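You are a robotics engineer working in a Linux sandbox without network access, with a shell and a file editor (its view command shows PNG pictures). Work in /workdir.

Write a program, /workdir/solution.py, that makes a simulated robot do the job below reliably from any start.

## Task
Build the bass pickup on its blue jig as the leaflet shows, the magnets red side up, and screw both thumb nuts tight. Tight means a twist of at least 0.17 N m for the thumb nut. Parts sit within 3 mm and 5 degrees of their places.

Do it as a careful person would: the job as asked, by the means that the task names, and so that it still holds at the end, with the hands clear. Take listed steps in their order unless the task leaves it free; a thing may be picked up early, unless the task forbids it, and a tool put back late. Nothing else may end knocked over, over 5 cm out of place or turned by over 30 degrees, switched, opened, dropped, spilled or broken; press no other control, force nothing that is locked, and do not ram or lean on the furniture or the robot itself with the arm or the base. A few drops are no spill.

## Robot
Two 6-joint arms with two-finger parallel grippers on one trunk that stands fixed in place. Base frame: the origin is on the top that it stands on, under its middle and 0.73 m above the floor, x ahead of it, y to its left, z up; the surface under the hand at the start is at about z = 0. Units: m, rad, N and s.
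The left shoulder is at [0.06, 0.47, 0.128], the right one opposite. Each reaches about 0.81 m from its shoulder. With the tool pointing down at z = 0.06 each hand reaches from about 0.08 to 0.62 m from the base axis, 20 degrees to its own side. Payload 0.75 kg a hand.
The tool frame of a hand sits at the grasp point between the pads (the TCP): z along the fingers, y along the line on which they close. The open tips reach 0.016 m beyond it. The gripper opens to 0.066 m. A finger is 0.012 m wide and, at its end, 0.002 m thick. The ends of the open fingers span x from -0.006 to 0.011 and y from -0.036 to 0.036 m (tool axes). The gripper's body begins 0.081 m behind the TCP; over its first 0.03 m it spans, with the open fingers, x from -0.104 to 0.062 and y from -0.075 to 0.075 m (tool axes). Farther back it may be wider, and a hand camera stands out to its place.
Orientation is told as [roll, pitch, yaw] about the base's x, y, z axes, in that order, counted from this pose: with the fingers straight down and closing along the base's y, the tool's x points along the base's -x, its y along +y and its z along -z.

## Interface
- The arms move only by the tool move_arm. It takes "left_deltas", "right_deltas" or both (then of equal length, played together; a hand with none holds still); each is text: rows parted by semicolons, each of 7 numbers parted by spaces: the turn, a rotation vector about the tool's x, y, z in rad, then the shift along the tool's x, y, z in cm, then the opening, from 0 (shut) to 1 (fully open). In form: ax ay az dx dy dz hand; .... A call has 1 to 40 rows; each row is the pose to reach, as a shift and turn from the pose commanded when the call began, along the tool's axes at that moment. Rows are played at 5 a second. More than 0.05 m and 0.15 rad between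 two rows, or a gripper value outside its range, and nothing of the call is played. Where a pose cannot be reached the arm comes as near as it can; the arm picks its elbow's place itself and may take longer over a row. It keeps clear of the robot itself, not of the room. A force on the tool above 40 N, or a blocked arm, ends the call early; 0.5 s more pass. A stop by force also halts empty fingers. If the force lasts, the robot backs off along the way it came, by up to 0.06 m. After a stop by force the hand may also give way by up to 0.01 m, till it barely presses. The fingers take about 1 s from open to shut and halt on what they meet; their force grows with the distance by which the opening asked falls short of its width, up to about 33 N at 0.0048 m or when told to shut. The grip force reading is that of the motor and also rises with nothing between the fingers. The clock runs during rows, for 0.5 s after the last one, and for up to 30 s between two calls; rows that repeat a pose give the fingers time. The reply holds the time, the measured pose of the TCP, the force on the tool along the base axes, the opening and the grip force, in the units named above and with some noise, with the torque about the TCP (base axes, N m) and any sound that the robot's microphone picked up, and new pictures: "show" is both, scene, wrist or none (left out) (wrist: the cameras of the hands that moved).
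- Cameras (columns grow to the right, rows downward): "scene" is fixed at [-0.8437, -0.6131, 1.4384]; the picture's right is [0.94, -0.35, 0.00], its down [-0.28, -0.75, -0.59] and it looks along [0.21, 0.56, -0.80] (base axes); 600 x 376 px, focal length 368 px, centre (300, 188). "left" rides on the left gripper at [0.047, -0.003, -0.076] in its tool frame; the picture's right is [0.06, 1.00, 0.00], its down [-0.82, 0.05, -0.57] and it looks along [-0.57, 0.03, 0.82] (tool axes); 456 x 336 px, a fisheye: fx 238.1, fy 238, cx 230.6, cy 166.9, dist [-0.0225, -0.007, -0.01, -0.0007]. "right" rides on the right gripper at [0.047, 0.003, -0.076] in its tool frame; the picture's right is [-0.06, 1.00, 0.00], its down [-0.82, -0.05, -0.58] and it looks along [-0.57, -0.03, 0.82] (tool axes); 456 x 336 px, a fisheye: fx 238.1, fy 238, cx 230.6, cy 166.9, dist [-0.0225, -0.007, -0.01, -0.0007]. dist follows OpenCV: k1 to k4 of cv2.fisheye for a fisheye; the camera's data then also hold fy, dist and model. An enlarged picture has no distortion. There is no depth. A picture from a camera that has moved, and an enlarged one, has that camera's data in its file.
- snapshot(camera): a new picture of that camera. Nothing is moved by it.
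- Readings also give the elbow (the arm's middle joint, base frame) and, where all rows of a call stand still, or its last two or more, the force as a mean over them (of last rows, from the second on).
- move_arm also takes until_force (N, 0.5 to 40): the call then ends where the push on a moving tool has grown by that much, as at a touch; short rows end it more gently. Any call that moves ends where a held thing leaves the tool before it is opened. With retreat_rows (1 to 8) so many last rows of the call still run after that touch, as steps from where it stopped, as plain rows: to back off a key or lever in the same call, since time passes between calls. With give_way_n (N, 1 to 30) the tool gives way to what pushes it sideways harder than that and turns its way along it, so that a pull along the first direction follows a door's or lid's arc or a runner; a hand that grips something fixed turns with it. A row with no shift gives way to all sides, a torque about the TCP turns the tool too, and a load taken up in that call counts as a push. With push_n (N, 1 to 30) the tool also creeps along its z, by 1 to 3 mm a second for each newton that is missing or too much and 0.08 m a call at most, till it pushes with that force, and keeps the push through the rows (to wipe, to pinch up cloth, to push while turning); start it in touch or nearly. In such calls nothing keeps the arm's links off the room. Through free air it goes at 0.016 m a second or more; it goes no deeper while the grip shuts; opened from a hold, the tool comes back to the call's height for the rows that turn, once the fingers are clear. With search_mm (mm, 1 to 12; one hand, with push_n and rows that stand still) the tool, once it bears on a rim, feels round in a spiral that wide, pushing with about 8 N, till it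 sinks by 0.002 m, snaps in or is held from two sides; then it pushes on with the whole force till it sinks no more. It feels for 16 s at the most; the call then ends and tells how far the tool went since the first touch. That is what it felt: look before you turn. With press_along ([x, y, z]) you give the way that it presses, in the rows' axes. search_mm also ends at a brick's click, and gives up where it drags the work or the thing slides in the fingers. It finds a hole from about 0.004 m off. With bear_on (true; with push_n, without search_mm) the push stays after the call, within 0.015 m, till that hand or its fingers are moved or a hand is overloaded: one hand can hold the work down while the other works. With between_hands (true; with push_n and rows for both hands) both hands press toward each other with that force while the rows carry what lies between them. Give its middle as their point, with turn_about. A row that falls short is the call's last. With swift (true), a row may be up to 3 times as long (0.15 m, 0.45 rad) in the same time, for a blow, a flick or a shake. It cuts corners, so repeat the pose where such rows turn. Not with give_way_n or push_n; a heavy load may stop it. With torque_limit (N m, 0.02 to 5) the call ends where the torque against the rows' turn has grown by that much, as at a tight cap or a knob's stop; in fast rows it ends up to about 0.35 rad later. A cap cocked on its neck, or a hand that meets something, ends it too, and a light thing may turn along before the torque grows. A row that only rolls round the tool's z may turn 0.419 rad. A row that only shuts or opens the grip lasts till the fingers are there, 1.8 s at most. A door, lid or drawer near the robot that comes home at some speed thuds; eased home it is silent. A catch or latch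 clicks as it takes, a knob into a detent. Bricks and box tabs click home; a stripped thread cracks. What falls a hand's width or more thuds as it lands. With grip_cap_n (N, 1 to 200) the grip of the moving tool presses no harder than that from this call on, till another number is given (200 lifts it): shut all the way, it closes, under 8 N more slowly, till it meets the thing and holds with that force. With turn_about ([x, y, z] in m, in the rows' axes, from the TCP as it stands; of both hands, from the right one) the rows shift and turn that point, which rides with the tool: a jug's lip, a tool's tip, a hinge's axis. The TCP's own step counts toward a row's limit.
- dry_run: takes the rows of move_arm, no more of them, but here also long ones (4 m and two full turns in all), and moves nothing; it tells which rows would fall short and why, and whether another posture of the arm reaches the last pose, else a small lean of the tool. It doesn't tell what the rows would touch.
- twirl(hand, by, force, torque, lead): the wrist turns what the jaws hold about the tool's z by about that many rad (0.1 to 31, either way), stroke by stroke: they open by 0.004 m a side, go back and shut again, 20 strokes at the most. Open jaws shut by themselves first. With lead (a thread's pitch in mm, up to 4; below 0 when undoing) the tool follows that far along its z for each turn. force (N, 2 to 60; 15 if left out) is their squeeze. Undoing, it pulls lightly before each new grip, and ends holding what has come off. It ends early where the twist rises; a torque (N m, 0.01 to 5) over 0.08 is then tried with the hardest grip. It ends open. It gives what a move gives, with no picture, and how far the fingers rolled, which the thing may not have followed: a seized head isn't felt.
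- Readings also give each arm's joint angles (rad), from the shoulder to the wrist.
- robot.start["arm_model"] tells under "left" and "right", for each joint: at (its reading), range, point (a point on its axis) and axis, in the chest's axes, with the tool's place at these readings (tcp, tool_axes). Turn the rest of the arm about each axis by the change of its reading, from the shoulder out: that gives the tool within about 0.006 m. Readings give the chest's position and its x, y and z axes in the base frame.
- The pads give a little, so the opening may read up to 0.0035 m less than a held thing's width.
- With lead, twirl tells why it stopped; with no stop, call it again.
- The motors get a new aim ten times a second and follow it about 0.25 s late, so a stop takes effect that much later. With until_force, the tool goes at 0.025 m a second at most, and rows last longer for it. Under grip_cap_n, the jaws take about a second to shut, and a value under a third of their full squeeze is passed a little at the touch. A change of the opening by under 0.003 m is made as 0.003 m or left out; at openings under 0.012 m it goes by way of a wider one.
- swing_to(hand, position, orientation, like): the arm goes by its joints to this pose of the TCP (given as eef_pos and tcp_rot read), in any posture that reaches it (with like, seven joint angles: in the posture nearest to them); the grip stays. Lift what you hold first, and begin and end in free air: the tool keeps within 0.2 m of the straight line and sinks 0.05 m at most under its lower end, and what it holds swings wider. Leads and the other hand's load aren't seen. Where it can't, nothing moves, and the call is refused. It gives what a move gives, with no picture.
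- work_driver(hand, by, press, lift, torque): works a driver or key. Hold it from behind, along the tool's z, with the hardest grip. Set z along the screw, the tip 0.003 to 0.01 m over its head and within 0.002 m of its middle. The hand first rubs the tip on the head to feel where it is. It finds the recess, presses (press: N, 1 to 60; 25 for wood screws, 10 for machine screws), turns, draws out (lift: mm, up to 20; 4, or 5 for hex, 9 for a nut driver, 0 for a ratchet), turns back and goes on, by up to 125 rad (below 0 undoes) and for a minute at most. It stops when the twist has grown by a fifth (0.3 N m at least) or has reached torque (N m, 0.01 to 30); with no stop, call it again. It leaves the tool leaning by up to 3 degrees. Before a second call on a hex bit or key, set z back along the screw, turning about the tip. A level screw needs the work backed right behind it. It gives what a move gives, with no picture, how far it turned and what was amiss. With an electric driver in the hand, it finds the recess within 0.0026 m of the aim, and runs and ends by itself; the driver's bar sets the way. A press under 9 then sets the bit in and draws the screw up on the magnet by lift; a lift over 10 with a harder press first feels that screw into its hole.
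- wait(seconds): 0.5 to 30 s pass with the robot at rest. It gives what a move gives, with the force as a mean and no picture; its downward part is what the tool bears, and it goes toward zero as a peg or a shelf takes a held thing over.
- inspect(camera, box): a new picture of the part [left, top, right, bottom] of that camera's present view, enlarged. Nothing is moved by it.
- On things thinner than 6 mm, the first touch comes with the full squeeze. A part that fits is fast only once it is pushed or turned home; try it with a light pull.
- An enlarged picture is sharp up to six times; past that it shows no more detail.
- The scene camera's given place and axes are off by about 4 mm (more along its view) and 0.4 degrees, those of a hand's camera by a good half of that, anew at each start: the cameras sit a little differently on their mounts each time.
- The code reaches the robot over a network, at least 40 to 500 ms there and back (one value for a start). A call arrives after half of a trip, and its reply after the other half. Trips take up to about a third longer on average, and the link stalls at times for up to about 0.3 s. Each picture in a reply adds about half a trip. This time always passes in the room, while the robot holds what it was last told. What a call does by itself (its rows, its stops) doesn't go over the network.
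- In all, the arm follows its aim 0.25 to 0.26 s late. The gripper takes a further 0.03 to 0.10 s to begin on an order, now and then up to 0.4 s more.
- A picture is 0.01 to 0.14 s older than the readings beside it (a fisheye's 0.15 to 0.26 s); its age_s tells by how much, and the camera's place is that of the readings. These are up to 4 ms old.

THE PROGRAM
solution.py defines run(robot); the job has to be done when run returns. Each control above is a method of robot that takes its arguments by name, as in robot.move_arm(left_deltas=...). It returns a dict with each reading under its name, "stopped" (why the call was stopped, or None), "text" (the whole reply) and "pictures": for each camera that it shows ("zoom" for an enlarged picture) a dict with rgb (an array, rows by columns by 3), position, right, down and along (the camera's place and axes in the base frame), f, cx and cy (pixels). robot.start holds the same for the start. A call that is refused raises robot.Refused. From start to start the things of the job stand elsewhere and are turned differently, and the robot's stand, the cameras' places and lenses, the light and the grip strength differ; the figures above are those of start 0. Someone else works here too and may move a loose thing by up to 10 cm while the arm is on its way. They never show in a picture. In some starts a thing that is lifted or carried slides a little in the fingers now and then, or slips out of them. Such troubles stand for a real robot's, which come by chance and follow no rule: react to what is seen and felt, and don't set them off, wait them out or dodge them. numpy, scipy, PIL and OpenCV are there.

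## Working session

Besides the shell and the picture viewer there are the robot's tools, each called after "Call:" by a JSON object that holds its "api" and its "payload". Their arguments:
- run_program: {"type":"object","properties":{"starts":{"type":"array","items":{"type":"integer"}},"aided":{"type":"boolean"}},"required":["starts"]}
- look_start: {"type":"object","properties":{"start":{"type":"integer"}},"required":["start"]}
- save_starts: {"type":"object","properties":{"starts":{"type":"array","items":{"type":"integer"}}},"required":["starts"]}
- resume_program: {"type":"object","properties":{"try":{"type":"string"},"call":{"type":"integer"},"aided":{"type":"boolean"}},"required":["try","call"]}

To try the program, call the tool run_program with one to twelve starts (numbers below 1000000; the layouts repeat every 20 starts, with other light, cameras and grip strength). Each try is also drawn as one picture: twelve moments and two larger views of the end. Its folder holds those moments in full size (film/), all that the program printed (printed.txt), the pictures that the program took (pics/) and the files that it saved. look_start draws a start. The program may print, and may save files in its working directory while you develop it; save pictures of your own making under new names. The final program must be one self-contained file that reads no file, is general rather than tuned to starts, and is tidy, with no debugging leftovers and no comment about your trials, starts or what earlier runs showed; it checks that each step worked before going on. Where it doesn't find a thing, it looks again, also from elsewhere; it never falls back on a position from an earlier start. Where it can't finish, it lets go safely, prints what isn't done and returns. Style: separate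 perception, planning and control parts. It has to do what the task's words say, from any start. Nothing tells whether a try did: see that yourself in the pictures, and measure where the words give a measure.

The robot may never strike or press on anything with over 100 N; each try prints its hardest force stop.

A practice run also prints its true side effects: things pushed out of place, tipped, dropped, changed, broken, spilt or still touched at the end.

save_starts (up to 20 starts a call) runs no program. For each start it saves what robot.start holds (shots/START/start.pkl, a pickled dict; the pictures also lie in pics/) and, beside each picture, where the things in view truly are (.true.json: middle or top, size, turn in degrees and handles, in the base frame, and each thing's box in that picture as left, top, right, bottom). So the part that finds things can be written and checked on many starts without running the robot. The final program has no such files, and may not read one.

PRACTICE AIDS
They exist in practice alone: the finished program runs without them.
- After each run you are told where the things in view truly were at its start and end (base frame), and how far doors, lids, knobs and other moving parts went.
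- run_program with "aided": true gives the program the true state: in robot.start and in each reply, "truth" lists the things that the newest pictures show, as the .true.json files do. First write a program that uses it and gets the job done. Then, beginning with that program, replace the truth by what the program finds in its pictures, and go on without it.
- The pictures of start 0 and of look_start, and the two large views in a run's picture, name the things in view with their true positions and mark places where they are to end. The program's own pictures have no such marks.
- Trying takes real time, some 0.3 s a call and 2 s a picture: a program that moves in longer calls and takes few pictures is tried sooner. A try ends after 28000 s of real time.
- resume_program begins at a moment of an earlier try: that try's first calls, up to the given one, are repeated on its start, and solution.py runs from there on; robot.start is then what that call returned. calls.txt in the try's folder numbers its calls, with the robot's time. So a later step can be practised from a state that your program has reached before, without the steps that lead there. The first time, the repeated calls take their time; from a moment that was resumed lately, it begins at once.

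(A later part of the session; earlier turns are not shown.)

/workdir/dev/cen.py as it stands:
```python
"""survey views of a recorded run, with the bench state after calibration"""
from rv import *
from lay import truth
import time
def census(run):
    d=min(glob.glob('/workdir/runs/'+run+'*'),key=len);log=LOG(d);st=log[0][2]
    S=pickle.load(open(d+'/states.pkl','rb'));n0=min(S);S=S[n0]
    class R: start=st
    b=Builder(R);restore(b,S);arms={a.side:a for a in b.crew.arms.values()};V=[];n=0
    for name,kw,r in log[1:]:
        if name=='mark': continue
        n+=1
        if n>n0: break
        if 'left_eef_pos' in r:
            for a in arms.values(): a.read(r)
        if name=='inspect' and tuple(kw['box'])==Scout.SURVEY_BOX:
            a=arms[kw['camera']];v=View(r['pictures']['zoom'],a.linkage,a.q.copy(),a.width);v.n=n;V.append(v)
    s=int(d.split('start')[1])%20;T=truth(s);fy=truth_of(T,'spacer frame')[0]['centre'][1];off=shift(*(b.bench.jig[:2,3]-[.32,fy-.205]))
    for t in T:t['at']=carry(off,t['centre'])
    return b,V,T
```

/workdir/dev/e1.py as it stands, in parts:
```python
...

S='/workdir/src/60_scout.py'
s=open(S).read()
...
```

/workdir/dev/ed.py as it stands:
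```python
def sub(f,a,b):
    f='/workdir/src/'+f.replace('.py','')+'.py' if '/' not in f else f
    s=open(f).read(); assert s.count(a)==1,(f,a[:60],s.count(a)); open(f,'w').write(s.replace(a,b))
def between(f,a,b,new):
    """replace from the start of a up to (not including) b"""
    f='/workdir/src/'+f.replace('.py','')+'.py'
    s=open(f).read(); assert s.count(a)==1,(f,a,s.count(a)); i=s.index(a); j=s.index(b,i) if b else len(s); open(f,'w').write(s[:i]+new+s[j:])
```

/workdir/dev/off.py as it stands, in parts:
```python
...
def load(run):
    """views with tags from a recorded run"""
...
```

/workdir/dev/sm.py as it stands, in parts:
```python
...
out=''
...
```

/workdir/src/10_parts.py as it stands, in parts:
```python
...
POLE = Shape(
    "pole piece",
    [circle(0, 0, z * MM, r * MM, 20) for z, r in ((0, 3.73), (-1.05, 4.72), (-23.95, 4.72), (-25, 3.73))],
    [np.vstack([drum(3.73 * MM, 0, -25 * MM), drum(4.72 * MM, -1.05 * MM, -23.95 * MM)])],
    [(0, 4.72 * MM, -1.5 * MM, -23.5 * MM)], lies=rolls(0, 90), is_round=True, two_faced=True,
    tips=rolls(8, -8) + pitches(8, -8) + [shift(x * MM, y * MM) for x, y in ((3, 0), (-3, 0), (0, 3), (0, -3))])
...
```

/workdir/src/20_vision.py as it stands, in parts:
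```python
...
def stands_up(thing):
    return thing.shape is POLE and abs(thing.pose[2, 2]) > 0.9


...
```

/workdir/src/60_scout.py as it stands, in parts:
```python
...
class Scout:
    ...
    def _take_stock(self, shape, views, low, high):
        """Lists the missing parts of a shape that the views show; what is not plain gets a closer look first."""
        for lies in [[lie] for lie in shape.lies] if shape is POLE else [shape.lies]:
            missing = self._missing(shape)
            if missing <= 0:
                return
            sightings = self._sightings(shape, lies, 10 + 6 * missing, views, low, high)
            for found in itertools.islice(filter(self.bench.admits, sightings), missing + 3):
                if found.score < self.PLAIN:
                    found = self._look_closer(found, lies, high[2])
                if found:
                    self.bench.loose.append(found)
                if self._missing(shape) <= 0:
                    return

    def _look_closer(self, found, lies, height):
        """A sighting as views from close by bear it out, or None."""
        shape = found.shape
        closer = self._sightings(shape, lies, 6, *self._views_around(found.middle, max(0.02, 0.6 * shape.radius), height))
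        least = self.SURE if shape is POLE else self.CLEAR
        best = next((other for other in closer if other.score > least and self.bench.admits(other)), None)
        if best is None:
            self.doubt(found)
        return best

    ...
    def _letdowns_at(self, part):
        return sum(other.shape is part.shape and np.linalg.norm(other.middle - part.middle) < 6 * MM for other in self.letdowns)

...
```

```bash
cd /workdir; cat src/50_arm.py; cat src/30_kin.py src/35_calib.py
```

```text
# ======================================================================================
# Control
# ======================================================================================

class Arm:
    """Moves one soft arm to true poses, working against the friction in its joints.

    A joint comes to rest anywhere in a band around its aim, and slips by some millirad once it
    is pulled beyond that band. So each move leads the joints by their friction.
    """

    LAG = np.array([6.0, 11.5, 7.0, 2.5, 2.5, 4.0]) * 1e-3          # how far a moving joint trails, rad
    LEAST_SLIP = np.array([1.5, 2.0, 2.0, 2.5, 2.5, 2.5]) * 1e-3    # the shortest step that it makes
    SCATTER = np.array([1.5, 2.2, 2.2, 2.0, 2.5, 2.2]) * 1e-3       # by how much a step goes astray
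    MOST_BIAS = 0.06
    SHOULDER = np.eye(6)[1]
    FULL_WIDTH = 0.066

    def __init__(self, robot, side):
        self.robot, self.side = robot, side
        self.linkage = Linkage(robot.start, side)
        self.lens = Lens(robot.start["pictures"][side])
        self.opening = 1.0
        self.load = None        # the part in the hand, in the tool's frame
        self.read(robot.start)
        self.rebase()

    def read(self, reply):
        """Joins the coarse angle readings with the fine position reading."""
        side = self.side
        rotation = Rotation.from_euler("xyz", reply[side + "_tcp_rot"]).as_matrix() @ TOOL_DOWN
        rough = np.array(reply[side + "_joint angles"])[Linkage.JOINTS]
        m, jacobian = self.linkage.forward(rough)
        miss = np.r_[reply[side + "_eef_pos"] - m[:3, 3], rotvec_of(pose(rotation) @ inverse(m))]
        weighted = jacobian.T * np.repeat([225.0, 1.0], 3)
        self.q = rough + np.linalg.solve(weighted @ jacobian + np.eye(6), weighted @ miss)
        self.width = reply[side + "_gripper_width"]
        self.reply = reply

    @property
    def tool(self):
        return self.linkage.true_tool(self.q)

    def photograph(self, box=None):
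        """A picture from the hand camera, enlarged to the box if one is given."""
        if box is None:
            picture = self.robot.snapshot(camera=self.side)["pictures"][self.side]
        else:
            picture = self.robot.inspect(camera=self.side, box=[int(edge) for edge in box])["pictures"]["zoom"]
        return View(picture, self.linkage, self.q.copy(), self.width)

    def look_at(self, points, margin):
        """An enlarged picture of these points and a margin around them."""
        seen = carry(inverse(self.linkage.true_camera(self.q)), points)
        pixels = self.lens.pixels(seen)
        half = np.maximum(np.ptp(pixels, axis=0) / 2 + margin * self.lens.focal / np.linalg.norm(seen, axis=1).mean(), 30)
        middle = np.clip((pixels.min(axis=0) + pixels.max(axis=0)) / 2, 0, self.lens.size)
        return self.photograph(np.r_[np.maximum(middle - half, 0), np.minimum(middle + half, self.lens.size)])

    def _command_for(self, q):
        return self.linkage.forward(q - self.linkage.droop(q) - self.bias)[0]

    def rebase(self):
        """Takes the present posture for the one commanded."""
        self.bias = np.zeros(6)
        self.aim = self.q.copy()
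        self.sent = self._command_for(self.q)

    def play(self, path, width=None, free=False, **options):
        """Sends joint postures as rows; tells whether they were played to the end.

        free: the arm touches nothing, so that where it ends shows how the motors' aim has drifted.
        """
        if width is not None:
            self.opening = float(np.clip(width / self.FULL_WIDTH, 0, 1))
        before = expected = self.q
        lead_in = int(np.abs(path[0] - self.aim).max() / 0.15 + gap(self.sent, self._command_for(path[0])) / 0.045)
        path = list(np.linspace(self.aim, path[0], lead_in + 2)[1:-1]) + list(path)
        for q in path:
            expected = np.clip(expected, q - self.LAG, q + self.LAG)
        while len(path):
            turned = np.abs(np.array(path[:40]) - self.aim)[:, [0, 3, 4, 5]].sum(axis=1)
            count = max(1, int(np.argmax(np.r_[turned > 2.8, True])))
            part, path = path[:count], path[count:]
            if not self._send([difference(self.sent, self._command_for(q)) for q in part], part[-1], options):
                return False
        if free:
            self._learn_drift(self.q - before, expected - before)
        return True

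    def _send(self, steps, aim, options):
        rows = "; ".join(" ".join("%.5f" % v for v in (*step[3:], *step[:3] * 100, self.opening)) for step in steps)
        self.read(self.robot.move_arm(**{self.side + "_deltas": rows}, **options))
        if self.reply["stopped"] or any("out of reach" in key for key in self.reply):
            say("   STOP", str(self.reply["stopped"]).replace("; the commanded pose is now the measured one", "").replace("stopped in ", ""), [k for k in self.reply if "reach" in k])  # dev
            self.rebase()
            return False
        self.aim, self.sent = np.array(aim), self.sent @ nudge(steps[-1])
        return True

    def _learn_drift(self, moved, expected):
        surprise = moved - expected
        pulled, slipped = np.abs(expected) > 1e-3, np.abs(moved) > np.maximum(1.3e-3, 0.3 * np.minimum(np.abs(expected), 0.01))
        drift = 0.6 * surprise * (pulled | slipped) + np.sign(surprise) * (1e-3 * (pulled > slipped) + 0.5 * self.LAG * (slipped > pulled))
        drift = np.clip(self.bias + drift, -self.MOST_BIAS, self.MOST_BIAS) - self.bias
        self.bias += drift
        self.aim += drift

    def _spaced(self, postures, step):
        """Postures along the given ones, at most a step apart, easing in and out."""
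        dense = np.vstack([np.linspace(a, b, 8, endpoint=False) for a, b in zip(postures, postures[1:])] + [postures[-1]])
        tools = [self.linkage.forward(q)[0] for q in dense]
        effort = np.cumsum([0] + [max(gap(a, b) / step, np.linalg.norm(difference(a, b)[3:]) / 0.12, 1e-9)
                                  for a, b in zip(tools, tools[1:])])
        count = int(np.ceil(effort[-1])) + 1
        pace = np.minimum(1.0, 0.5 * np.minimum(np.arange(count) + 1, count - np.arange(count)))
        marks = np.cumsum(pace) / pace.sum() * effort[-1]
        return [np.array([np.interp(mark, effort, dense[:, j]) for j in range(6)]) for mark in marks]

    def follow(self, postures, step, width=None, **options):
        """Goes through the postures, leading each joint by its friction."""
        path = self._spaced([self.q] + list(postures), step)
        way, led = np.zeros(6), []
        for before, q in zip([self.q] + path, path):
            way = np.where(np.abs(q - before) > 3e-4, np.sign(q - before), way)
            led.append(q + way * self.LAG)
        return self.play(led + [led[-1], path[-1]], width, **options)

    def straight(self, target, step=0.012, width=None, **options):
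        """Takes the tool along a straight line to the target."""
        start = self.tool
        swing = difference(start, target)[3:]
        postures = [self.linkage.joints_for(pose((start @ turn(share * swing))[:3, :3], place))
                    for count in [2 + int(gap(start, target) / 0.02)]
                    for share, place in zip(np.linspace(0, 1, count), np.linspace(start[:3, 3], target[:3, 3], count))][1:]
        return all(q is not None for q in postures) and self.follow(postures, step, width, **options)

    def settle(self, target, point, aside, height, yaw=0.012, rounds=8):
        """Nudges joints till a point that rides with the tool is within the tolerances of its place."""
        tolerances = np.array([aside, aside, height, 0.018, 0.018, yaw])
        hopeless = gap(self.tool @ shift(*point), target @ shift(*point)) + 3.5 * MM
        for remaining in range(rounds, -1, -1):
            tool = self.tool
            miss = np.r_[carry(target, point) - carry(tool, point), rotvec_of(target @ inverse(tool))] / tolerances
            there = np.hypot(*miss[:2]) < 1 and (np.abs(miss[2:]) < (1, 1.5, 1.5, 1)).all()
            if there or not remaining or np.linalg.norm((miss * tolerances)[:3]) > hopeless:
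                break
            slopes = self.linkage.forward(self.q)[1]
            slopes[:3] += np.cross(slopes[3:].T, tool[:3, :3] @ point).T
            need = self._best_slip(slopes / tolerances[:, None], miss)
            before, way = self.q.copy(), np.sign(need)
            if not self.play([before + need + way * self.LAG] * 3 + [before + need], free=True):
                return False
            SLIPS.append((need, self.bias.copy(), self.q - before))  # dev
        say("   settle", rounds - remaining, there, miss * tolerances * 1e3)  # dev
        return there

    def _best_slip(self, slopes, wanted):
        """Steps for the few joints that make good the most of a miss, given that each step goes astray."""
        def option(joints):
            steps = np.zeros(6)
            steps[joints] = np.linalg.lstsq(slopes[:, joints], wanted, rcond=1e-3)[0]
            steps = np.sign(steps) * np.maximum(np.abs(steps), self.LEAST_SLIP)
            return np.sum((slopes @ steps - wanted) ** 2) + np.sum((slopes * self.SCATTER)[:, joints] ** 2), steps

        subsets = (list(joints) for size in range(1, 7) for joints in itertools.combinations(range(6), size))
        return min(map(option, subsets), key=lambda pair: pair[0])[1]

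    def shoulder_turn(self, height):
        """The turn of the shoulder alone that raises the tool by this height."""
        return self.SHOULDER * height / self.linkage.forward(self.q)[1][2, 1]

    def dip(self, depth):
        """Lowers the tool a little by the shoulder alone, which leaves the other joints where they stick."""
        start, step = self.q.copy(), self.shoulder_turn(-depth)
        lead = self.SHOULDER * self.LAG * np.sign(step)
        return self.play([start + lead + share * step for share in (0.2, 0.4, 0.6, 0.8, 1, 1)] + [start + step])

    def feel_in(self, down, radius, push):
        """Lets the arm bear down and feel round for the hole, then eases it."""
        along = [float(v) for v in down @ self.tool[:3, :3]]
        unstopped = self.play([self.aim] * 2, push_n=push, search_mm=radius / MM, press_along=along)
        say("   felt", [np.array(v) * 1e3 for k, v in self.reply.items() if "first touch" in k], np.array(self.reply[self.side + "_ft_force"]), self.width * 1e3)  # dev
        if unstopped:
            self.ease()

    def ease(self):
        """Ends a push that has stayed after its call, by sending the arm to where it is."""
        self.rebase()
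        angles = Rotation.from_matrix(self.sent[:3, :3] @ TOOL_DOWN).as_euler("xyz")
        try:
            self.read(self.robot.swing_to(hand=self.side, position=self.sent[:3, 3].tolist(), orientation=angles.tolist(),
                                          like=list(self.reply[self.side + "_joint angles"])))
            say("   eased", (self.q - self.aim) * 1e3, self.reply["stopped"])  # dev
        except self.robot.Refused:
            say("   REFUSED", str(_sys.exc_info()[1]))  # dev
            self.play([self.q + self.shoulder_turn(12 * MM)] * 2)
            self.rebase()

    def relax(self, width):
        """Stops pressing on whatever holds the arm up, and opens the fingers."""
        self.play([self.q] * 2)
        self.grip(width)

    def roll(self, angle, step, **options):
        """Turns the hand alone about the fingers' axis, at most to its joint's end; tells whether nothing stopped it."""
        aim, sign = self.aim.copy(), self.linkage.signs[5]
        aim[5] = np.clip(aim[5] + sign * angle, *self.linkage.limits[5] + (0.1, -0.1))
        angle = sign * (aim[5] - self.aim[5])
        return self._send(np.linspace(0, angle, 2 + int(abs(angle) / step))[1:, None] * np.eye(6)[5], aim, options)

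    def met_torque(self):
        return "torque" in (self.reply["stopped"] or "")

    def grip(self, width):
        """Opens or shuts the fingers with the arm at rest."""
        self.play([self.aim] * 2, width)

    def let_go(self, width, pressing=True):
        """Opens the fingers to this width and draws them back."""
        (self.relax if pressing else self.grip)(width)
        self.load = None
        self.straight(self.tool @ shift(z=-STANDOFF), 7 * MM)

    def holds(self, width):
        return width - 4.5 * MM < self.width < width + 2 * MM


class Crew:
    """Both arms. Only one at a time works over the bench; the other waits at its side."""

    def __init__(self, robot):
        self.arms = {arm.linkage: arm for arm in (Arm(robot, "left"), Arm(robot, "right"))}
        self.bench = Bench()
        self.planner = Planner(self.bench, list(self.arms))
        self.out = set(self.arms.values())

    def arm_for(self, place):
        return min(self.arms.values(), key=lambda arm: np.linalg.norm(arm.linkage.shoulder - place))

    def park(self, arm):
        if arm in self.out:
            rest = shift(*arm.linkage.shoulder[:2] * (1, 0.85) + (0.24, 0), 0.2) @ pose(TOOL_DOWN)
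            if self._go(arm, arm.linkage.joints_for(rest), arm.FULL_WIDTH):
                self.out.remove(arm)

    def travel(self, arm, q, width=None):
        """Takes the arm to a posture, over everything that stands about; an empty hand opens to the width."""
        for other in self.out - {arm}:
            self.park(other)
        self.out.add(arm)
        return q is not None and self._go(arm, q, width)

    def _go(self, arm, q, width):
        route = self.planner.route(arm.linkage, arm.q, q, arm.load)
        width = None if arm.load else width
        if width is not None and width > arm.width + 3 * MM and len(route) > 1 and arm.tool[2, 3] < self.bench.safe_height():
            arm.follow(route[:1], 0.035)
            route = route[1:]
        return arm.follow(route, 0.035, width, free=True)


# ======================================================================================
# The arms' geometry and its calibration
# ======================================================================================

class Linkage:
    """An arm's joints, and how its true pose differs from what the motors read."""

    JOINTS = [0, 1, 3, 4, 5, 6]
    MOST_SWING, MOST_FOLD = 1.32, 2.45      # farther than this, shoulder and elbow near the trunk
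    PLAY = np.array([0.015, 0.03, 0.03, 0.1, 0.05, 0.15])       # kept in hand for corrections, rad
    # Joint offsets, camera shift, camera turn, and sag of shoulder, elbow and wrist.
    EXPECTED = np.r_[np.zeros(12), 0.2, 0.25, 0.0]
    SPREAD = np.r_[[0.025] * 5, 0.05, [0.003] * 3, [0.005] * 3, 0.3, 0.3, 0.4]

    def __init__(self, start, side):
        model = start["arm_model"][side]
        chest = pose(np.array(start["chest axes"]).T, start["chest position"])
        self.zero = np.array(model["at"])[self.JOINTS]
        self.limits = np.array(model["range"])[self.JOINTS] + (0.06, -0.06)
        self.limits[[0, 2], 1] = self.MOST_SWING, self.MOST_FOLD
        self.points = carry(chest, np.array(model["point"])[self.JOINTS])
        self.axes = unit(np.array(model["axis"])[self.JOINTS] @ chest[:3, :3].T)
        axes = Rotation.from_matrix(np.array(model["tool_axes"]).T).as_matrix()
        self.tool = chest @ pose(axes, model["tcp"])
        self.shoulder, elbow, wrist = self.points[[1, 2, 4]]
        self.upper, self.fore, self.hand = np.linalg.norm(np.diff([self.shoulder, elbow, wrist, self.tool[:3, 3]], axis=0), axis=1)
        self.signs = np.sign([self.axes[0] @ UP, 1, 1, self.axes[3] @ (wrist - elbow), 1, self.axes[5] @ self.tool[:3, 2]])
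        self.origin = self.zero - self.signs * self._angles(self.tool)
        self.mount = inverse(self.tool) @ camera_pose(start["pictures"][side])
        self.errors = self.EXPECTED.copy()

    def forward(self, q):
        """The tool's pose and the Jacobian at these joint angles."""
        m, points, axes = np.eye(4), np.empty((6, 3)), np.empty((6, 3))
        for j in range(6):
            points[j], axes[j] = carry(m, self.points[j]), m[:3, :3] @ self.axes[j]
            step = turn(self.axes[j] * (q[j] - self.zero[j]))
            step[:3, 3] = self.points[j] - step[:3, :3] @ self.points[j]
            m = m @ step
        m = m @ self.tool
        return m, np.vstack([np.cross(axes, m[:3, 3] - points).T, axes.T])

    def stretch(self, tool):
        """The share of its full length that the arm needs for this pose."""
        return np.linalg.norm(tool[:3, 3] - self.hand * tool[:3, 2] - self.shoulder) / (self.upper + self.fore)

    def _angles(self, tool):
        """The elbow-up solution, as plain angles between the links."""
        x, y, z = tool[:3, 3] - self.hand * tool[:3, 2] - self.shoulder
        azimuth, span = np.arctan2(y, x), np.linalg.norm((x, y, z))
        fold = np.arccos(np.clip((span ** 2 - self.upper ** 2 - self.fore ** 2) / (2 * self.upper * self.fore), -1, 1))
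        slant = np.arccos(z / span) - np.arctan2(self.fore * np.sin(fold), self.upper + self.fore * np.cos(fold))
        out = np.array([np.cos(azimuth), np.sin(azimuth), 0])
        forearm = np.sin(slant + fold) * out + np.cos(slant + fold) * UP
        hinge = unit(np.cross(forearm, tool[:3, 2]))
        return np.array([azimuth, slant, fold, angle_about(forearm, np.cross(UP, out), hinge),
                         angle_about(hinge, forearm, tool[:3, 2]), angle_about(tool[:3, 2], hinge, tool[:3, 1])])

    def joints_for(self, target):
        """The readings at which the tool truly has this pose, or None if it is out of range."""
        if self.stretch(target) > 0.993:
            return None
        q = wrap(self.origin + self.signs * self._angles(target))
        q = q - self.bend(q - self.errors[:6], self.errors)
        inside = (q > self.limits[:, 0]).all() and (q < self.limits[:, 1]).all()
        return q if inside and q[2] > self.origin[2] + 0.15 and q[4] > 0.25 else None

    def droop(self, q):
        """How far the arm's weight pulls each motor off its aim."""
        m, jacobian = self.forward(q)
        hand, wrist = (-jacobian[2] - np.cross(jacobian[3:].T, -back * m[:3, 2])[:, 2] for back in (0.13, 0.2))
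        return hand * (0, 0.019, 0.046, 0.1, 0.07, 0) + np.eye(6)[1] * 0.036 * (wrist[1] - wrist[2])

    def bend(self, q, errors):
        """True joint angles less read ones."""
        return errors[:6] + np.r_[0, errors[12:14], errors[14], errors[14], 0] * self.droop(q)

    def true_tool(self, q, errors=None):
        errors = self.errors if errors is None else errors
        return self.forward(q + self.bend(q, errors))[0]

    def true_mount(self, errors=None):
        errors = self.errors if errors is None else errors
        return nudge(errors[6:12]) @ self.mount

    def true_camera(self, q):
        return self.true_tool(q) @ self.true_mount()


TOPS = {FRAME: BOARD_TOP + REST_HEIGHT + 8 * MM, HOLDER: HOLDER_TOP, JIG: JIG_TOP}


@dataclass
class Record:
    """A shape's pose in the frame of the camera that saw it."""
    view: View
    shape: Shape
    relative: np.ndarray
    weight: np.ndarray

    def miss(self, errors, places):
        """From where it is seen to where it is; the fingers are where the tool is."""
        tool = self.view.linkage.true_tool(self.view.q, errors)
        return difference(tool @ self.view.linkage.true_mount(errors) @ self.relative, places.get(self.shape, tool))


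class Calibration:
    """Finds the arms' errors from sightings of the fingers and of level things at rest."""

    FLOOR = np.diag(np.r_[[0.15 * MM] * 3, [1e-3] * 3] ** 2)

    def __init__(self, linkages):
        self.linkages = linkages
        self.records = []
        self.places = {}

    def add(self, view, sighting):
        weight = np.linalg.inv(np.linalg.cholesky(sighting.covariance / 4 + self.FLOOR))
        self.records.append(Record(view, sighting.shape, view.from_base @ sighting.pose, weight))

    def solve(self):
        """Sets the linkages' errors and refines the places, whose heights are taken as known."""
        size = len(Linkage.SPREAD) * len(self.linkages)

        def unpack(x):
            errors = Linkage.EXPECTED + x[:size].reshape(len(self.linkages), -1) * Linkage.SPREAD
            moves = x[size:].reshape(-1, 4) * (0.1, 0.1, 0.3 * MM, 0.5)
            places = {shape: shift(*move[:2], move[2] + TOPS[shape] - m[2, 3]) @ m @ rot_z(move[3])
                      for (shape, m), move in zip(self.places.items(), moves)}
            return dict(zip(self.linkages, errors)), places

        def misses(x):
            errors, places = unpack(x)
            return np.concatenate([x] + [record.weight @ record.miss(errors[record.view.linkage], places)
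                                         for record in self.records])

        x = least_squares(misses, np.zeros(size + 4 * len(self.places)), x_scale=20, max_nfev=4).x
        errors, self.places = unpack(least_squares(misses, x, loss="cauchy", f_scale=2.5, max_nfev=6).x)
        for linkage in self.linkages:
            linkage.errors = errors[linkage]

    def agreeing(self, first):
        """How many of the records from this one on fit the solution."""
        return sum(np.linalg.norm(record.miss(record.view.linkage.errors, self.places)[:3]) < 3 * MM
                   for record in self.records[first:])
```

```bash
cd /workdir/dev; cat pd6.py; cat harness.py; cat ../build.py; cat rs.py
```

```text
"""pole sightings with the present code on recorded surveys and closer looks"""
from fv import *
import sol
from cen import census
from multiprocessing import Pool
G=pickle.load(open('pd1.pkl','rb'))
def job(run):
    sol.say=lambda *a:None
    b,_,T=census(run);x,y=b.bench.board[:2,3]
    real=lambda p:min([np.linalg.norm(p.middle[:2]-t['at'][:2]) for t in T if t['name']==p.shape.name])<0.015
    b.bench.loose=[p for p in b.bench.loose if p.shape is not POLE and real(p)];keep=list(b.bench.loose);out=[]
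    for g in [g for g in G if g['run']==run]:
        V=[FV(d) for d in g['views']];b.bench.loose=list(keep)
        if len(V)>4: lo,hi,n=np.array([0.08,y-0.47,0]),np.array([x+0.2,y+0.42,21*MM]),58
        else:
            pts=[]
            for v in V:
                ray=v.camera[:3,:3]@np.r_[(v.lens.size/2-v.lens.centre)/v.lens.focal,1];pts.append(v.eye+ray*(0.012-v.eye[2])/ray[2])
            c=np.median(pts,axis=0)[:2];lo,hi,n=np.r_[c-0.025,0],np.r_[c+0.025,21*MM],6
        for j,lie in enumerate(POLE.lies):
            for f in b.scout._sightings(POLE,[lie],n if j==0 else min(n,16),V,lo,hi):
                if not b.bench.admits(f): continue
                t=min(g['poles'],key=lambda t:np.linalg.norm(f.middle[:2]-t['at'][:2]));d=np.linalg.norm(f.middle[:2]-t['at'][:2])
                ok=d<0.014 and (45<t['tilt']<135)==bool(j)
                out.append((run,len(V)==4,j,ok,round(f.score,2),np.round(f.middle*1e3).astype(int).tolist(),round(d*1e3)))
                if ok: b.bench.loose.append(f)
    return out
if __name__=='__main__':
    R=sum(Pool(2).map(job,sorted({g['run'] for g in G}),1),[]);pickle.dump(R,open('pd6.pkl','wb'))
    for close in (0,1):
        for j in (0,1):
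            for ok in (1,0):
                S=sorted([r for r in R if r[1:4]==(close,j,ok)],key=lambda r:r[4]*(1 if ok else -1))
                print('close',close,'lying',j,'true',ok,len(S),' '.join('%s:%.2f%s'%(r[0][2]+r[0][9:],r[4],'' if ok else str(r[5]).replace(' ','')) for r in S[:12]))
# ---------------- dev harness (not part of the final program) ----------------
import pickle as _pk, time as _time, traceback as _tb, io as _io, sys as _sys, os as _os, base64 as _b64, zlib as _zl
SLIPS = []; SHOWN = []
import faulthandler as _fh, signal as _sg, resource as _rs
_T0 = _time.time(); LIMIT = 3300
def _bark(*a): raise Halt('WATCHDOG')
def _dog(t):
    _fh.dump_traceback_later(t + 100, exit=True, file=_OUT)
    try: _sg.signal(_sg.SIGALRM, _bark); _sg.alarm(t)
    except ValueError: pass
    if _time.time() - _T0 > LIMIT: _bark()
class Rec:
    """Records every call and reply."""
    def __init__(s, robot):
        s._r = robot; s.start = robot.start; s.Refused = robot.Refused; s.file = open('log.pkl', 'wb'); s.last = robot.start; s.truth = robot.start.get('truth'); s.n = 0; s.t = 0
    def __getattr__(s, name):
        f = getattr(s._r, name)
        def call(**kw):
            _dog(900); r = f(**kw); _dog(900); s.n += 1; s.t = r.get('time', s.t)
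            s.put(name, kw, r)
            if 'left_eef_pos' in r: s.last = r
            if r.get('truth'): s.truth = r['truth']
            return r
        return call
    def put(s, *e): _pk.dump(e, s.file); s.file.flush()
_OUT = None; REC = None
def _fmt(a):
    if isinstance(a, (float, np.floating)): return '%.2f' % a
    if isinstance(a, np.ndarray): return '[' + ' '.join('%.1f' % v for v in a.ravel()) + ']'
    if isinstance(a, (list, tuple)): return '(' + ' '.join(_fmt(v) for v in a) + ')'
    return str(a)
def say(*a):
    if REC is None: print(*map(_fmt, a)); return
    print('[%d %.0fs]' % (REC.n, REC.t), *map(_fmt, a), file=_OUT); _OUT.flush()
SHAPES = {s.name: s for s in (JIG, HOLDER, PLATE, FRAME, MAGNET, COIL, POLE, COVER, NUT)}
def show(view, *found):
    """Saves the view with the fitted edges drawn on it, and what is needed to fit it again."""
    if REC is None: return
    im = np.ascontiguousarray(view.rgb.copy())
    for c, f in zip([(0, 255, 0), (255, 0, 255), (0, 255, 255)], found):
        if f is None: continue
        keep = view.others; view.others = [o for o in keep if o.shape is not f.shape or gap(o.pose, f.pose) > 0.004]
        for p in view.pixels(carry(f.pose, view.edges_of(f.shape, f.pose)[:, :3])).round().astype(int): im[p[1], p[0]] = c
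        view.others = keep
    im = np.ascontiguousarray(im[::-1, ::-1]); cv2.putText(im, '%d %s' % (REC.n, ' '.join('%.2f' % f.score for f in found if f)), (3, 12), 0, 0.42, (0, 255, 0), 1)
    _os.makedirs('o', exist_ok=True); cv2.imwrite('o/%04d.png' % REC.n, im[..., ::-1])
    SHOWN.append(dict(n=REC.n, errors=view.linkage.errors, others=[(o.shape.name, o.pose) for o in view.others], found=[(f.shape.name, f.pose) for f in found if f]))
def describe(b, m):
    t0, t1 = m.pick.pose @ m.grasp.tool, m.place.pose @ m.grasp.tool
    return [b.crew.arms[m.linkage].side, 'seat' if m.seat else 'SPOT', 'cost', m.cost, 'lean', (np.pi - tilt(t0)) / DEG, (np.pi - tilt(t1)) / DEG, 'open', m.pick.opening * 1e3, 'drop', m.place.drop * 1e3, t1[:3, 3] * 1e3]
def state_of(b):
    T = lambda ts: [(t.shape.name, t.pose, t.score) for t in ts]
    return dict(arms=[dict(errors=a.linkage.errors, bias=a.bias, aim=a.aim, sent=a.sent, opening=a.opening, out=a in b.crew.out) for a in b.crew.arms.values()],
                jig=b.bench.jig, board=b.bench.board, fixed=T(b.bench.fixed), loose=T(b.bench.loose), built=[SEATS.index(q) for q in b.bench.built], spots=b.bench.free_spots)
def restore(b, st, reply=None):
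    T = lambda ts: [Thing(SHAPES[n], *m) for n, *m in ts]
    for a, d in zip(b.crew.arms.values(), st['arms']):
        a.linkage.errors, a.bias, a.aim, a.sent, a.opening = d['errors'], d['bias'].copy(), d['aim'].copy(), d['sent'], d['opening']
        if not d['out']: b.crew.out.discard(a)
        if reply is not None: a.read(reply)
    b.bench.board = st.get('board', st['jig']); b.bench.jig, b.bench.fixed, b.bench.loose, b.bench.built, b.bench.free_spots = st['jig'], T(st['fixed']), T(st['loose']), (SEATS[:st['built']] if isinstance(st['built'], int) else [SEATS[k] for k in st['built']]), st['spots']
TRIES = 16; RESUME = None; LAST = 18; BODY = None; STATES = {}
class Halt(BaseException): pass
def nut_yaws(): return [(t['yaw'], round(t['centre'][1] * 1e3)) for t in (REC.truth or []) if t['name'] == 'thumb nut' and t['centre'][2] > 0.05]
def checkpoint(b):
    if REC is None: return
    STATES[REC.n] = dict(state_of(b), reply={k: v for k, v in REC.last.items() if k != 'pictures'}); say('=== STATE', len(b.bench.built), 'real', round(_time.time() - _T0))
    _pk.dump(STATES, open('states.pkl', 'wb')); _pk.dump((SLIPS, SHOWN), open('extra.pkl', 'wb'))
    if len(b.bench.built) >= LAST: raise Failure('LAST')
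def _body(robot):
    Builder.ATTEMPTS = TRIES
    if RESUME:
        start, n, st = _pk.loads(_zl.decompress(_b64.b64decode(RESUME))); reply = robot.start
        if 'left_eef_pos' not in reply: reply = st['reply']
        robot.start = start; robot.n = n; robot.put('start', {}, start); robot.put('resume', dict(n=n), reply); robot.last = reply; b = Builder(robot); restore(b, st, reply)
    else:
        robot.put('start', {}, robot.start); b = Builder(robot)
    try:
        if not RESUME: b.prepare()
        if BODY: return BODY(b)
        b.assemble(); checkpoint(b); b.retighten()
    except Failure as failure:
        say('FAILURE', failure); print('Not finished:', failure)
    b.finish()
def run(robot):
    global _OUT, REC, _T0
    _T0 = _time.time()
    _OUT = open('dev.txt', 'w'); REC = Rec(robot); t = _time.time(); _dog(900)
    try: _body(REC)
    except BaseException: say(_tb.format_exc()); print(_tb.format_exc()[-300:])
    _sg.alarm(0); say('real %.0f s, cpu %.0f s, %d MB' % (_time.time() - t, _time.process_time(), _rs.getrusage(0).ru_maxrss / 1024))
    _pk.dump((SLIPS, SHOWN), open('extra.pkl', 'wb')); _pk.dump(STATES, open('states.pkl', 'wb'))
"""build.py final | build.py [last=N] [resume=RUN:CALL] [extra.py]"""
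import sys,glob,re,pickle,base64,zlib
src=''.join(open(f).read() for f in sorted(glob.glob('/workdir/src/*.py')))
har=open('/workdir/dev/harness.py').read()
open('/workdir/dev/sol.py','w').write(src+'\n\n'+har)
if sys.argv[1:]==['final']:
    out=''.join(l for l in src.splitlines(True) if not l.rstrip().endswith('# dev'))
else:
    out=src+'\n\n'+har
    for a in sys.argv[1:]:
        if a.startswith('last='): out+='\nLAST = %d\n'%int(a[5:])
        elif a.startswith('limit='): out+='\nLIMIT = %d\n'%int(a[6:])
        elif a.startswith('tries='): out+='\nTRIES = %d\n'%int(a[6:])
        elif a.startswith('resume='):
            run,n=a[7:].split(':');d=min(glob.glob('/workdir/runs/'+run+'*'),key=len)
            e=pickle.load(open(d+'/log.pkl','rb'));start=dict((e[0] if isinstance(e,list) else e)[2]);st=pickle.load(open(d+'/states.pkl','rb'))[int(n)]
            start['pictures']={k:dict(p,rgb=p['rgb']*0) for k,p in start['pictures'].items()}
            out+='\nRESUME = %r\n'%base64.b64encode(zlib.compress(pickle.dumps((start,int(n),st))))
        else: out+='\n\n'+open(a).read()
open('/workdir/solution.py','w').write(out)
"""views of a re-search in a recorded run, with the bench state before it"""
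from rv import *
import time
def research(run, lo, hi, state):
    d=min(glob.glob('/workdir/runs/'+run+'*'),key=len);log=LOG(d);st=log[0][2]
    S=pickle.load(open(d+'/states.pkl','rb'))[state]
    class R: start=st
    b=Builder(R);restore(b,S);arms={a.side:a for a in b.crew.arms.values()};V=[];n=0;T=None
    for name,kw,r in log[1:]:
        if name=='mark': continue
        if name=='resume': n=kw['n']
        else: n+=1
        if n>hi: break
        if 'left_eef_pos' in r:
            for a in arms.values(): a.read(r)
        if name=='inspect' and n>=lo:
            a=arms[kw['camera']];v=View(r['pictures']['zoom'],a.linkage,a.q.copy(),a.width);v.n=n;V.append(v);T=r.get('truth') or T
    return b,V,T
```

```bash
cd /workdir/dev; cat > pd7.py <<'E'
import pickle,numpy as np
R=pickle.load(open('pd6.pkl','rb'))
G=pickle.load(open('pd1.pkl','rb'))
from collections import defaultdict
for close in (0,1):
    best=defaultdict(list)
    for r in R:
        if r[1]==close and r[3]: best[(r[0],r[2])].append(r)
    for (run,j),L in sorted(best.items()):
        L=sorted(L,key=lambda r:-r[4]);keep=[]
        for r in L:
            if all(np.hypot(r[5][0]-k[5][0],r[5][1]-k[5][1])>14 for k in keep): keep.append(r)
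        print(close,run,j,len(keep),[k[4] for k in keep])
E
python3 pd7.py
```

```text
0 022_start0 0 9 [np.float64(0.89), np.float64(0.88), np.float64(0.87), np.float64(0.86), np.float64(0.86), np.float64(0.84), np.float64(0.84), np.float64(0.82), np.float64(0.47)]
0 022_start1 0 7 [np.float64(0.79), np.float64(0.76), np.float64(0.75), np.float64(0.71), np.float64(0.7), np.float64(0.7), np.float64(0.69)]
0 022_start1 1 1 [np.float64(0.42)]
0 022_start17 0 8 [np.float64(0.82), np.float64(0.79), np.float64(0.76), np.float64(0.76), np.float64(0.73), np.float64(0.72), np.float64(0.65), np.float64(0.64)]
0 022_start4 0 8 [np.float64(0.85), np.float64(0.83), np.float64(0.83), np.float64(0.8), np.float64(0.79), np.float64(0.78), np.float64(0.76), np.float64(0.74)]
0 022_start6 0 8 [np.float64(0.88), np.float64(0.84), np.float64(0.84), np.float64(0.83), np.float64(0.83), np.float64(0.82), np.float64(0.8), np.float64(0.8)]
0 022_start7 0 8 [np.float64(0.88), np.float64(0.87), np.float64(0.85), np.float64(0.84), np.float64(0.83), np.float64(0.81), np.float64(0.8), np.float64(0.8)]
0 023_start21 0 8 [np.float64(0.85), np.float64(0.83), np.float64(0.79), np.float64(0.77), np.float64(0.75), np.float64(0.69), np.float64(0.64), np.float64(0.36)]
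0 023_start21 1 1 [np.float64(0.63)]
0 023_start23 0 9 [np.float64(0.8), np.float64(0.8), np.float64(0.79), np.float64(0.74), np.float64(0.72), np.float64(0.7), np.float64(0.67), np.float64(0.65), np.float64(0.45)]
0 023_start24 0 8 [np.float64(0.82), np.float64(0.79), np.float64(0.76), np.float64(0.74), np.float64(0.74), np.float64(0.71), np.float64(0.7), np.float64(0.67)]
0 023_start26 0 8 [np.float64(0.89), np.float64(0.85), np.float64(0.84), np.float64(0.84), np.float64(0.84), np.float64(0.82), np.float64(0.79), np.float64(0.77)]
0 023_start28 0 8 [np.float64(0.82), np.float64(0.81), np.float64(0.81), np.float64(0.81), np.float64(0.79), np.float64(0.78), np.float64(0.78), np.float64(0.76)]
0 023_start29 0 7 [np.float64(0.86), np.float64(0.77), np.float64(0.75), np.float64(0.7), np.float64(0.69), np.float64(0.57), np.float64(0.56)]
0 023_start31 0 8 [np.float64(0.87), np.float64(0.85), np.float64(0.85), np.float64(0.79), np.float64(0.79), np.float64(0.79), np.float64(0.79), np.float64(0.75)]
0 023_start32 0 8 [np.float64(0.85), np.float64(0.85), np.float64(0.84), np.float64(0.83), np.float64(0.83), np.float64(0.74), np.float64(0.73), np.float64(0.73)]
0 023_start33 0 8 [np.float64(0.88), np.float64(0.85), np.float64(0.85), np.float64(0.84), np.float64(0.83), np.float64(0.83), np.float64(0.77), np.float64(0.73)]
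0 023_start36 0 8 [np.float64(0.86), np.float64(0.8), np.float64(0.79), np.float64(0.78), np.float64(0.78), np.float64(0.75), np.float64(0.73), np.float64(0.73)]
0 023_start37 0 8 [np.float64(0.83), np.float64(0.81), np.float64(0.78), np.float64(0.77), np.float64(0.75), np.float64(0.74), np.float64(0.74), np.float64(0.72)]
0 023_start38 0 7 [np.float64(0.85), np.float64(0.85), np.float64(0.84), np.float64(0.82), np.float64(0.81), np.float64(0.75), np.float64(0.59)]
1 023_start21 0 6 [np.float64(0.88), np.float64(0.87), np.float64(0.87), np.float64(0.86), np.float64(0.78), np.float64(0.7)]
1 023_start21 1 1 [np.float64(0.68)]
1 023_start23 0 5 [np.float64(0.87), np.float64(0.86), np.float64(0.86), np.float64(0.83), np.float64(0.8)]
1 023_start24 0 7 [np.float64(0.85), np.float64(0.85), np.float64(0.85), np.float64(0.82), np.float64(0.81), np.float64(0.8), np.float64(0.8)]
1 023_start26 0 3 [np.float64(0.88), np.float64(0.88), np.float64(0.86)]
1 023_start28 0 6 [np.float64(0.86), np.float64(0.86), np.float64(0.86), np.float64(0.86), np.float64(0.85), np.float64(0.85)]
1 023_start29 0 7 [np.float64(0.87), np.float64(0.77), np.float64(0.76), np.float64(0.75), np.float64(0.72), np.float64(0.71), np.float64(0.66)]
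1 023_start31 0 5 [np.float64(0.88), np.float64(0.87), np.float64(0.87), np.float64(0.87), np.float64(0.85)]
1 023_start32 0 6 [np.float64(0.87), np.float64(0.87), np.float64(0.86), np.float64(0.86), np.float64(0.84), np.float64(0.82)]
1 023_start33 0 3 [np.float64(0.88), np.float64(0.82), np.float64(0.36)]
1 023_start36 0 5 [np.float64(0.88), np.float64(0.87), np.float64(0.87), np.float64(0.87), np.float64(0.86)]
1 023_start37 0 6 [np.float64(0.87), np.float64(0.87), np.float64(0.87), np.float64(0.86), np.float64(0.86), np.float64(0.8)]
1 023_start38 0 2 [np.float64(0.87), np.float64(0.73)]
```

```bash
cd /workdir; for d in runs/01[6-9]* runs/02*; do [ -f $d/dev.txt ] || continue; python3 - "$d" <<'E'
import sys,re
d=sys.argv[1];last=None;out=[];n=0
for l in open(d+'/dev.txt'):
    if ' MOVE ' in l: last=l.split(' MOVE ')[1].split('[')[0].strip();n+=1
    if 'LOST' in l: out.append(last+'@'+l.split(']')[0][1:])
print(d[5:],n,out)
E
done; cat dev/sm.py
```

```text
016_start5 15 []
016_start7 8 []
016_start8 9 []
017_start5 0 []
018_start5 2 ['thumb nut 0@500 1024s']
019_start5 1 []
020_start5 1 []
021_start5 2 []
022_start0 22 []
022_start1 6 ['bar magnet 3@316 687s']
022_start10 20 []
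022_start13 18 []
022_start16 11 []
022_start17 18 ['baseplate 0@101 231s']
022_start2 21 []
022_start3 11 ['bar magnet 3@168 336s']
022_start4 10 []
022_start6 18 []
022_start7 25 ['thumb nut 16@703 1354s']
022_start8 11 ['spacer frame 1@129 285s', 'spacer frame 1@147 323s']
023_start21 4 []
023_start23 20 []
023_start24 4 ['baseplate 0@280 690s']
023_start26 16 []
023_start28 13 []
023_start29 18 ['baseplate 0@263 640s', 'pole piece 6@441 953s']
023_start31 20 []
023_start32 21 []
023_start33 21 []
023_start36 20 []
023_start37 22 []
023_start38 18 []
"""sm.py RUN [from_call [to_call]]: one line per move"""
import sys,glob,re
d=glob.glob('/workdir/runs/'+sys.argv[1]+'*');d=sorted(d,key=len)[0];lo=int(sys.argv[2]) if len(sys.argv)>2 else 0;hi=int(sys.argv[3]) if len(sys.argv)>3 else 1e9
out=''
for l in open(d+'/dev.txt'):
    m=re.match(r'\[(\d+) (\d+)s\]\s+(.*)',l)
    if not m: out+='\n'+l.rstrip()[:150];continue
    n,t,s=int(m[1]),m[2],m[3];w=s.replace('[',' ').replace(']',' ').replace('(',' ').replace(')',' ').split()
    if not lo<=n<=hi: continue
    nums=[x for x in w if re.match(r'-?\d',x)]
    if w[0]=='MOVE': out+='\n%d %ss %s#%s %s%s c%s L%.0f/%.0f:'%(n,t,w[w.index(nums[0])-1],nums[0],'L' if 'left' in w else 'R',' SPOT' if 'SPOT' in w else '',nums[4],float(nums[5]),float(nums[6]))
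    elif w[0]=='sight': out+=' see%s(%s %s %s)'%(nums[0],*nums[2:5])
    elif w[0]=='settle': out+=' s%s%s'%(w[1],'' if w[2]=='True' else '!(%s %s %s)'%tuple(nums[1:4]))
    elif w[0]=='gripped': out+=' G%s'%nums[0][:-1]
    elif w[0]=='held': out+=' h%s'%nums[0][1:]+('(%s %s %s %s)'%(nums[2],nums[4],nums[5],nums[6]) if max(abs(float(x)) for x in nums[2:5])>1.5 or max(abs(float(x)) for x in nums[5:7])>40 else '')
    elif w[0]=='stack': out+=' k%s'%nums[0][1:]+('(%s %s %s)'%tuple(nums[2:5]) if max(abs(float(x)) for x in nums[2:5])>2 else '')
    elif w[0]=='in':
        x=' in%.1f/%.1f'%(float(nums[0]),float(nums[1]))
        if not out.endswith(x): out+=x
    elif w[0]=='felt': out+=' FELT(%s %s %s)'%tuple(nums[:3])
    elif w[0]=='seated': out+=' =%s(%s %s %s)'%(nums[0],*nums[2:5])
    elif w[0]=='nut': out+=' n%s(%s %s)'%(nums[0][1:],nums[4],nums[5])
    elif w[0]=='eased': pass
    elif w[0]=='TWIST': out+=' TW(%s %s %s %s)'%(w[1],w[2][0],w[3][:-3],' '.join(x[:-3] for x in w[6::2]))
    elif w[0]=='STOP' and 'torque' in s: out+=' TQ'
    elif w[0]=='STOP': out+='' if 'sank' in s else ' STOP<'+s[5:70]+'>'
    elif w[0] in('landmark','spot','calibrated','===') or (w[0]=='stock' and n<100 and lo==0 and '-v' not in sys.argv): pass
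    else: out+=' {'+s[:150]+'}'
print(out)
```

```bash
cd /workdir; python3 - <<'E'
import sys; sys.path.insert(0,'dev')
from ed import sub
f='/workdir/src/60_scout.py'
sub(f,"""                if found.score < self.PLAIN:
                    found = self._look_closer""","""                if found.score < self.PLAIN or (shape is POLE and not stands_up(found)):
                    found = self._look_closer""")
sub(f,"""        least = self.SURE if shape is POLE else self.CLEAR
""","""        least = 0.6 - 0.05 * self._letdowns_at(found) if shape is POLE else self.CLEAR
""")
E
python3 build.py; cd dev; cat cs.py; cat cen.py; grep -n "STATE\|LOST\|stock" ../runs/023_start24/dev.txt | cut -c1-220 | tail -22; grep -n "STATE\|LOST" ../runs/022_start8/dev.txt | head -12;  grep -n "STATE\|LOST" ../runs/022_start17/dev.txt | head -4; grep -n "STATE\|LOST" ../runs/023_start29/dev.txt | head -4
```

```text
"""full census offline on recorded surveys (closer looks answered by the truth)"""
from cen import *
import sol,sys
from multiprocessing import Pool
RUNS=sys.argv[1:] or ['022_start%d'%s for s in (0,1,2,3,4,6,7,8,10,13,16,17)]
def job(run):
    sol.say=lambda *a:None
    b,V,T=census(run);t=time.time();b.bench.loose=[];looks=[]
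    x,y=b.bench.board[:2,3]
    def near(p):
        c=[(np.linalg.norm(p.middle[:2]-t['at'][:2]),k) for k,t in enumerate(T) if t['name']==p.shape.name];return min(c) if c else (1,-1)
    def closer(p,lies,h):
        ok=near(p)[0]<0.015 or (p.shape is NUT) or p.score>0.57 and abs(p.pose[2,2])>.7
        looks.append('%s%.0f%s%s'%(p.shape.name.split()[-1][:2],p.score*100,'L'*int(abs(p.pose[2,2])<.7),'' if ok else '!'+str(np.round(p.middle*1e3).astype(int).tolist()).replace(' ','')))
        return replace(p,score=0.7) if ok else None
    b.scout._look_closer=closer
    for sh in [FRAME, COVER, PLATE, COIL, MAGNET, NUT, POLE]: b.scout._take_stock(sh,V,np.array([0.08,y-0.47,0]),np.array([x+0.2,y+0.42,21*MM]))
    hit={near(p)[1] for p in b.bench.loose if near(p)[0]<0.012}
    return '%s %.0fs '%(run[4:],time.time()-t)+' '.join(looks)+' coils '+str([round(near(p)[0]*1e3) for p in b.bench.loose if p.shape is COIL])+' MISSED '+str([(t['name'],np.round(t['at']*1e3)) for k,t in enumerate(T) if k not in hit])
if __name__=='__main__':
    for o in Pool(2).imap(job,RUNS): print(o,flush=True)
"""survey views of a recorded run, with the bench state after calibration"""
from rv import *
from lay import truth
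import time
def census(run):
    d=min(glob.glob('/workdir/runs/'+run+'*'),key=len);log=LOG(d);st=log[0][2]
    S=pickle.load(open(d+'/states.pkl','rb'));n0=min(S);S=S[n0]
    class R: start=st
    b=Builder(R);restore(b,S);arms={a.side:a for a in b.crew.arms.values()};V=[];n=0
    for name,kw,r in log[1:]:
        if name=='mark': continue
        n+=1
        if n>n0: break
        if 'left_eef_pos' in r:
            for a in arms.values(): a.read(r)
        if name=='inspect' and tuple(kw['box'])==Scout.SURVEY_BOX:
            a=arms[kw['camera']];v=View(r['pictures']['zoom'],a.linkage,a.q.copy(),a.width);v.n=n;V.append(v)
    s=int(d.split('start')[1])%20;T=truth(s);fy=truth_of(T,'spacer frame')[0]['centre'][1];off=shift(*(b.bench.jig[:2,3]-[.32,fy-.205]))
    for t in T:t['at']=carry(off,t['centre'])
    return b,V,T
72:[336 826s] === STATE 0 real 1476
75:[339 834s] === STATE 0 real 1487
77:[347 850s]  stock baseplate 4 ((0.86 279 189 21) (0.34 333 188 17))
78:[347 850s] === STATE 0 real 1511
80:[356 873s]  stock baseplate 4 ((0.86 279 190 21) (0.36 334 187 13))
81:[356 873s] === STATE 0 real 1540
83:[365 897s]  stock baseplate 4 ((0.86 279 189 22))
84:[365 897s] === STATE 0 real 1567
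85:[411 969s]  stock baseplate 20 ((0.63 371 -198 13) (0.78 279 189 20) (0.34 394 -22 28))
86:[421 995s]  stock baseplate 4 ((0.88 351 -197 19))
88:[430 1018s]  stock baseplate 4 ()
89:[430 1018s] === STATE 0 real 1734
90:[475 1089s]  stock baseplate 20 ((0.84 279 189 19) (0.37 196 -276 13) (0.36 342 18 41))
91:[486 1116s]  stock baseplate 4 ((0.47 240 -321 13) (0.40 195 -276 13))
92:[497 1140s]  stock baseplate 4 ()
94:[497 1140s] === STATE 0 real 1881
96:[497 1140s] === STATE 0 real 1882
97:[543 1215s]  stock baseplate 20 ((0.84 279 190 20))
99:[543 1215s] === STATE 0 real 1962
101:[543 1215s] === STATE 0 real 1962
103:[543 1215s] === STATE 0 real 1962
105:[543 1215s] === STATE 0 real 1962
30:[92 186s] === STATE 0 real 387
57:[119 264s] === STATE 1 real 482
64:[129 285s]   LOST 0.00
66:[137 299s] === STATE 1 real 525
73:[147 323s]   LOST 1.40
75:[155 337s] === STATE 1 real 567
102:[179 396s] === STATE 2 real 663
105:[182 404s] === STATE 2 real 673
121:[200 435s] === STATE 3 real 712
139:[223 473s] === STATE 4 real 761
167:[272 572s] === STATE 4 real 906
224:[380 790s] === STATE 4 real 1363
31:[92 184s] === STATE 0 real 436
38:[101 231s]   LOST 0.00
40:[110 251s] === STATE 0 real 498
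59:[129 287s] === STATE 1 real 543
48:[256 625s] === STATE 0 real 1136
55:[263 640s]   LOST 9.10
57:[273 660s] === STATE 0 real 1199
84:[302 725s] === STATE 1 real 1335
```

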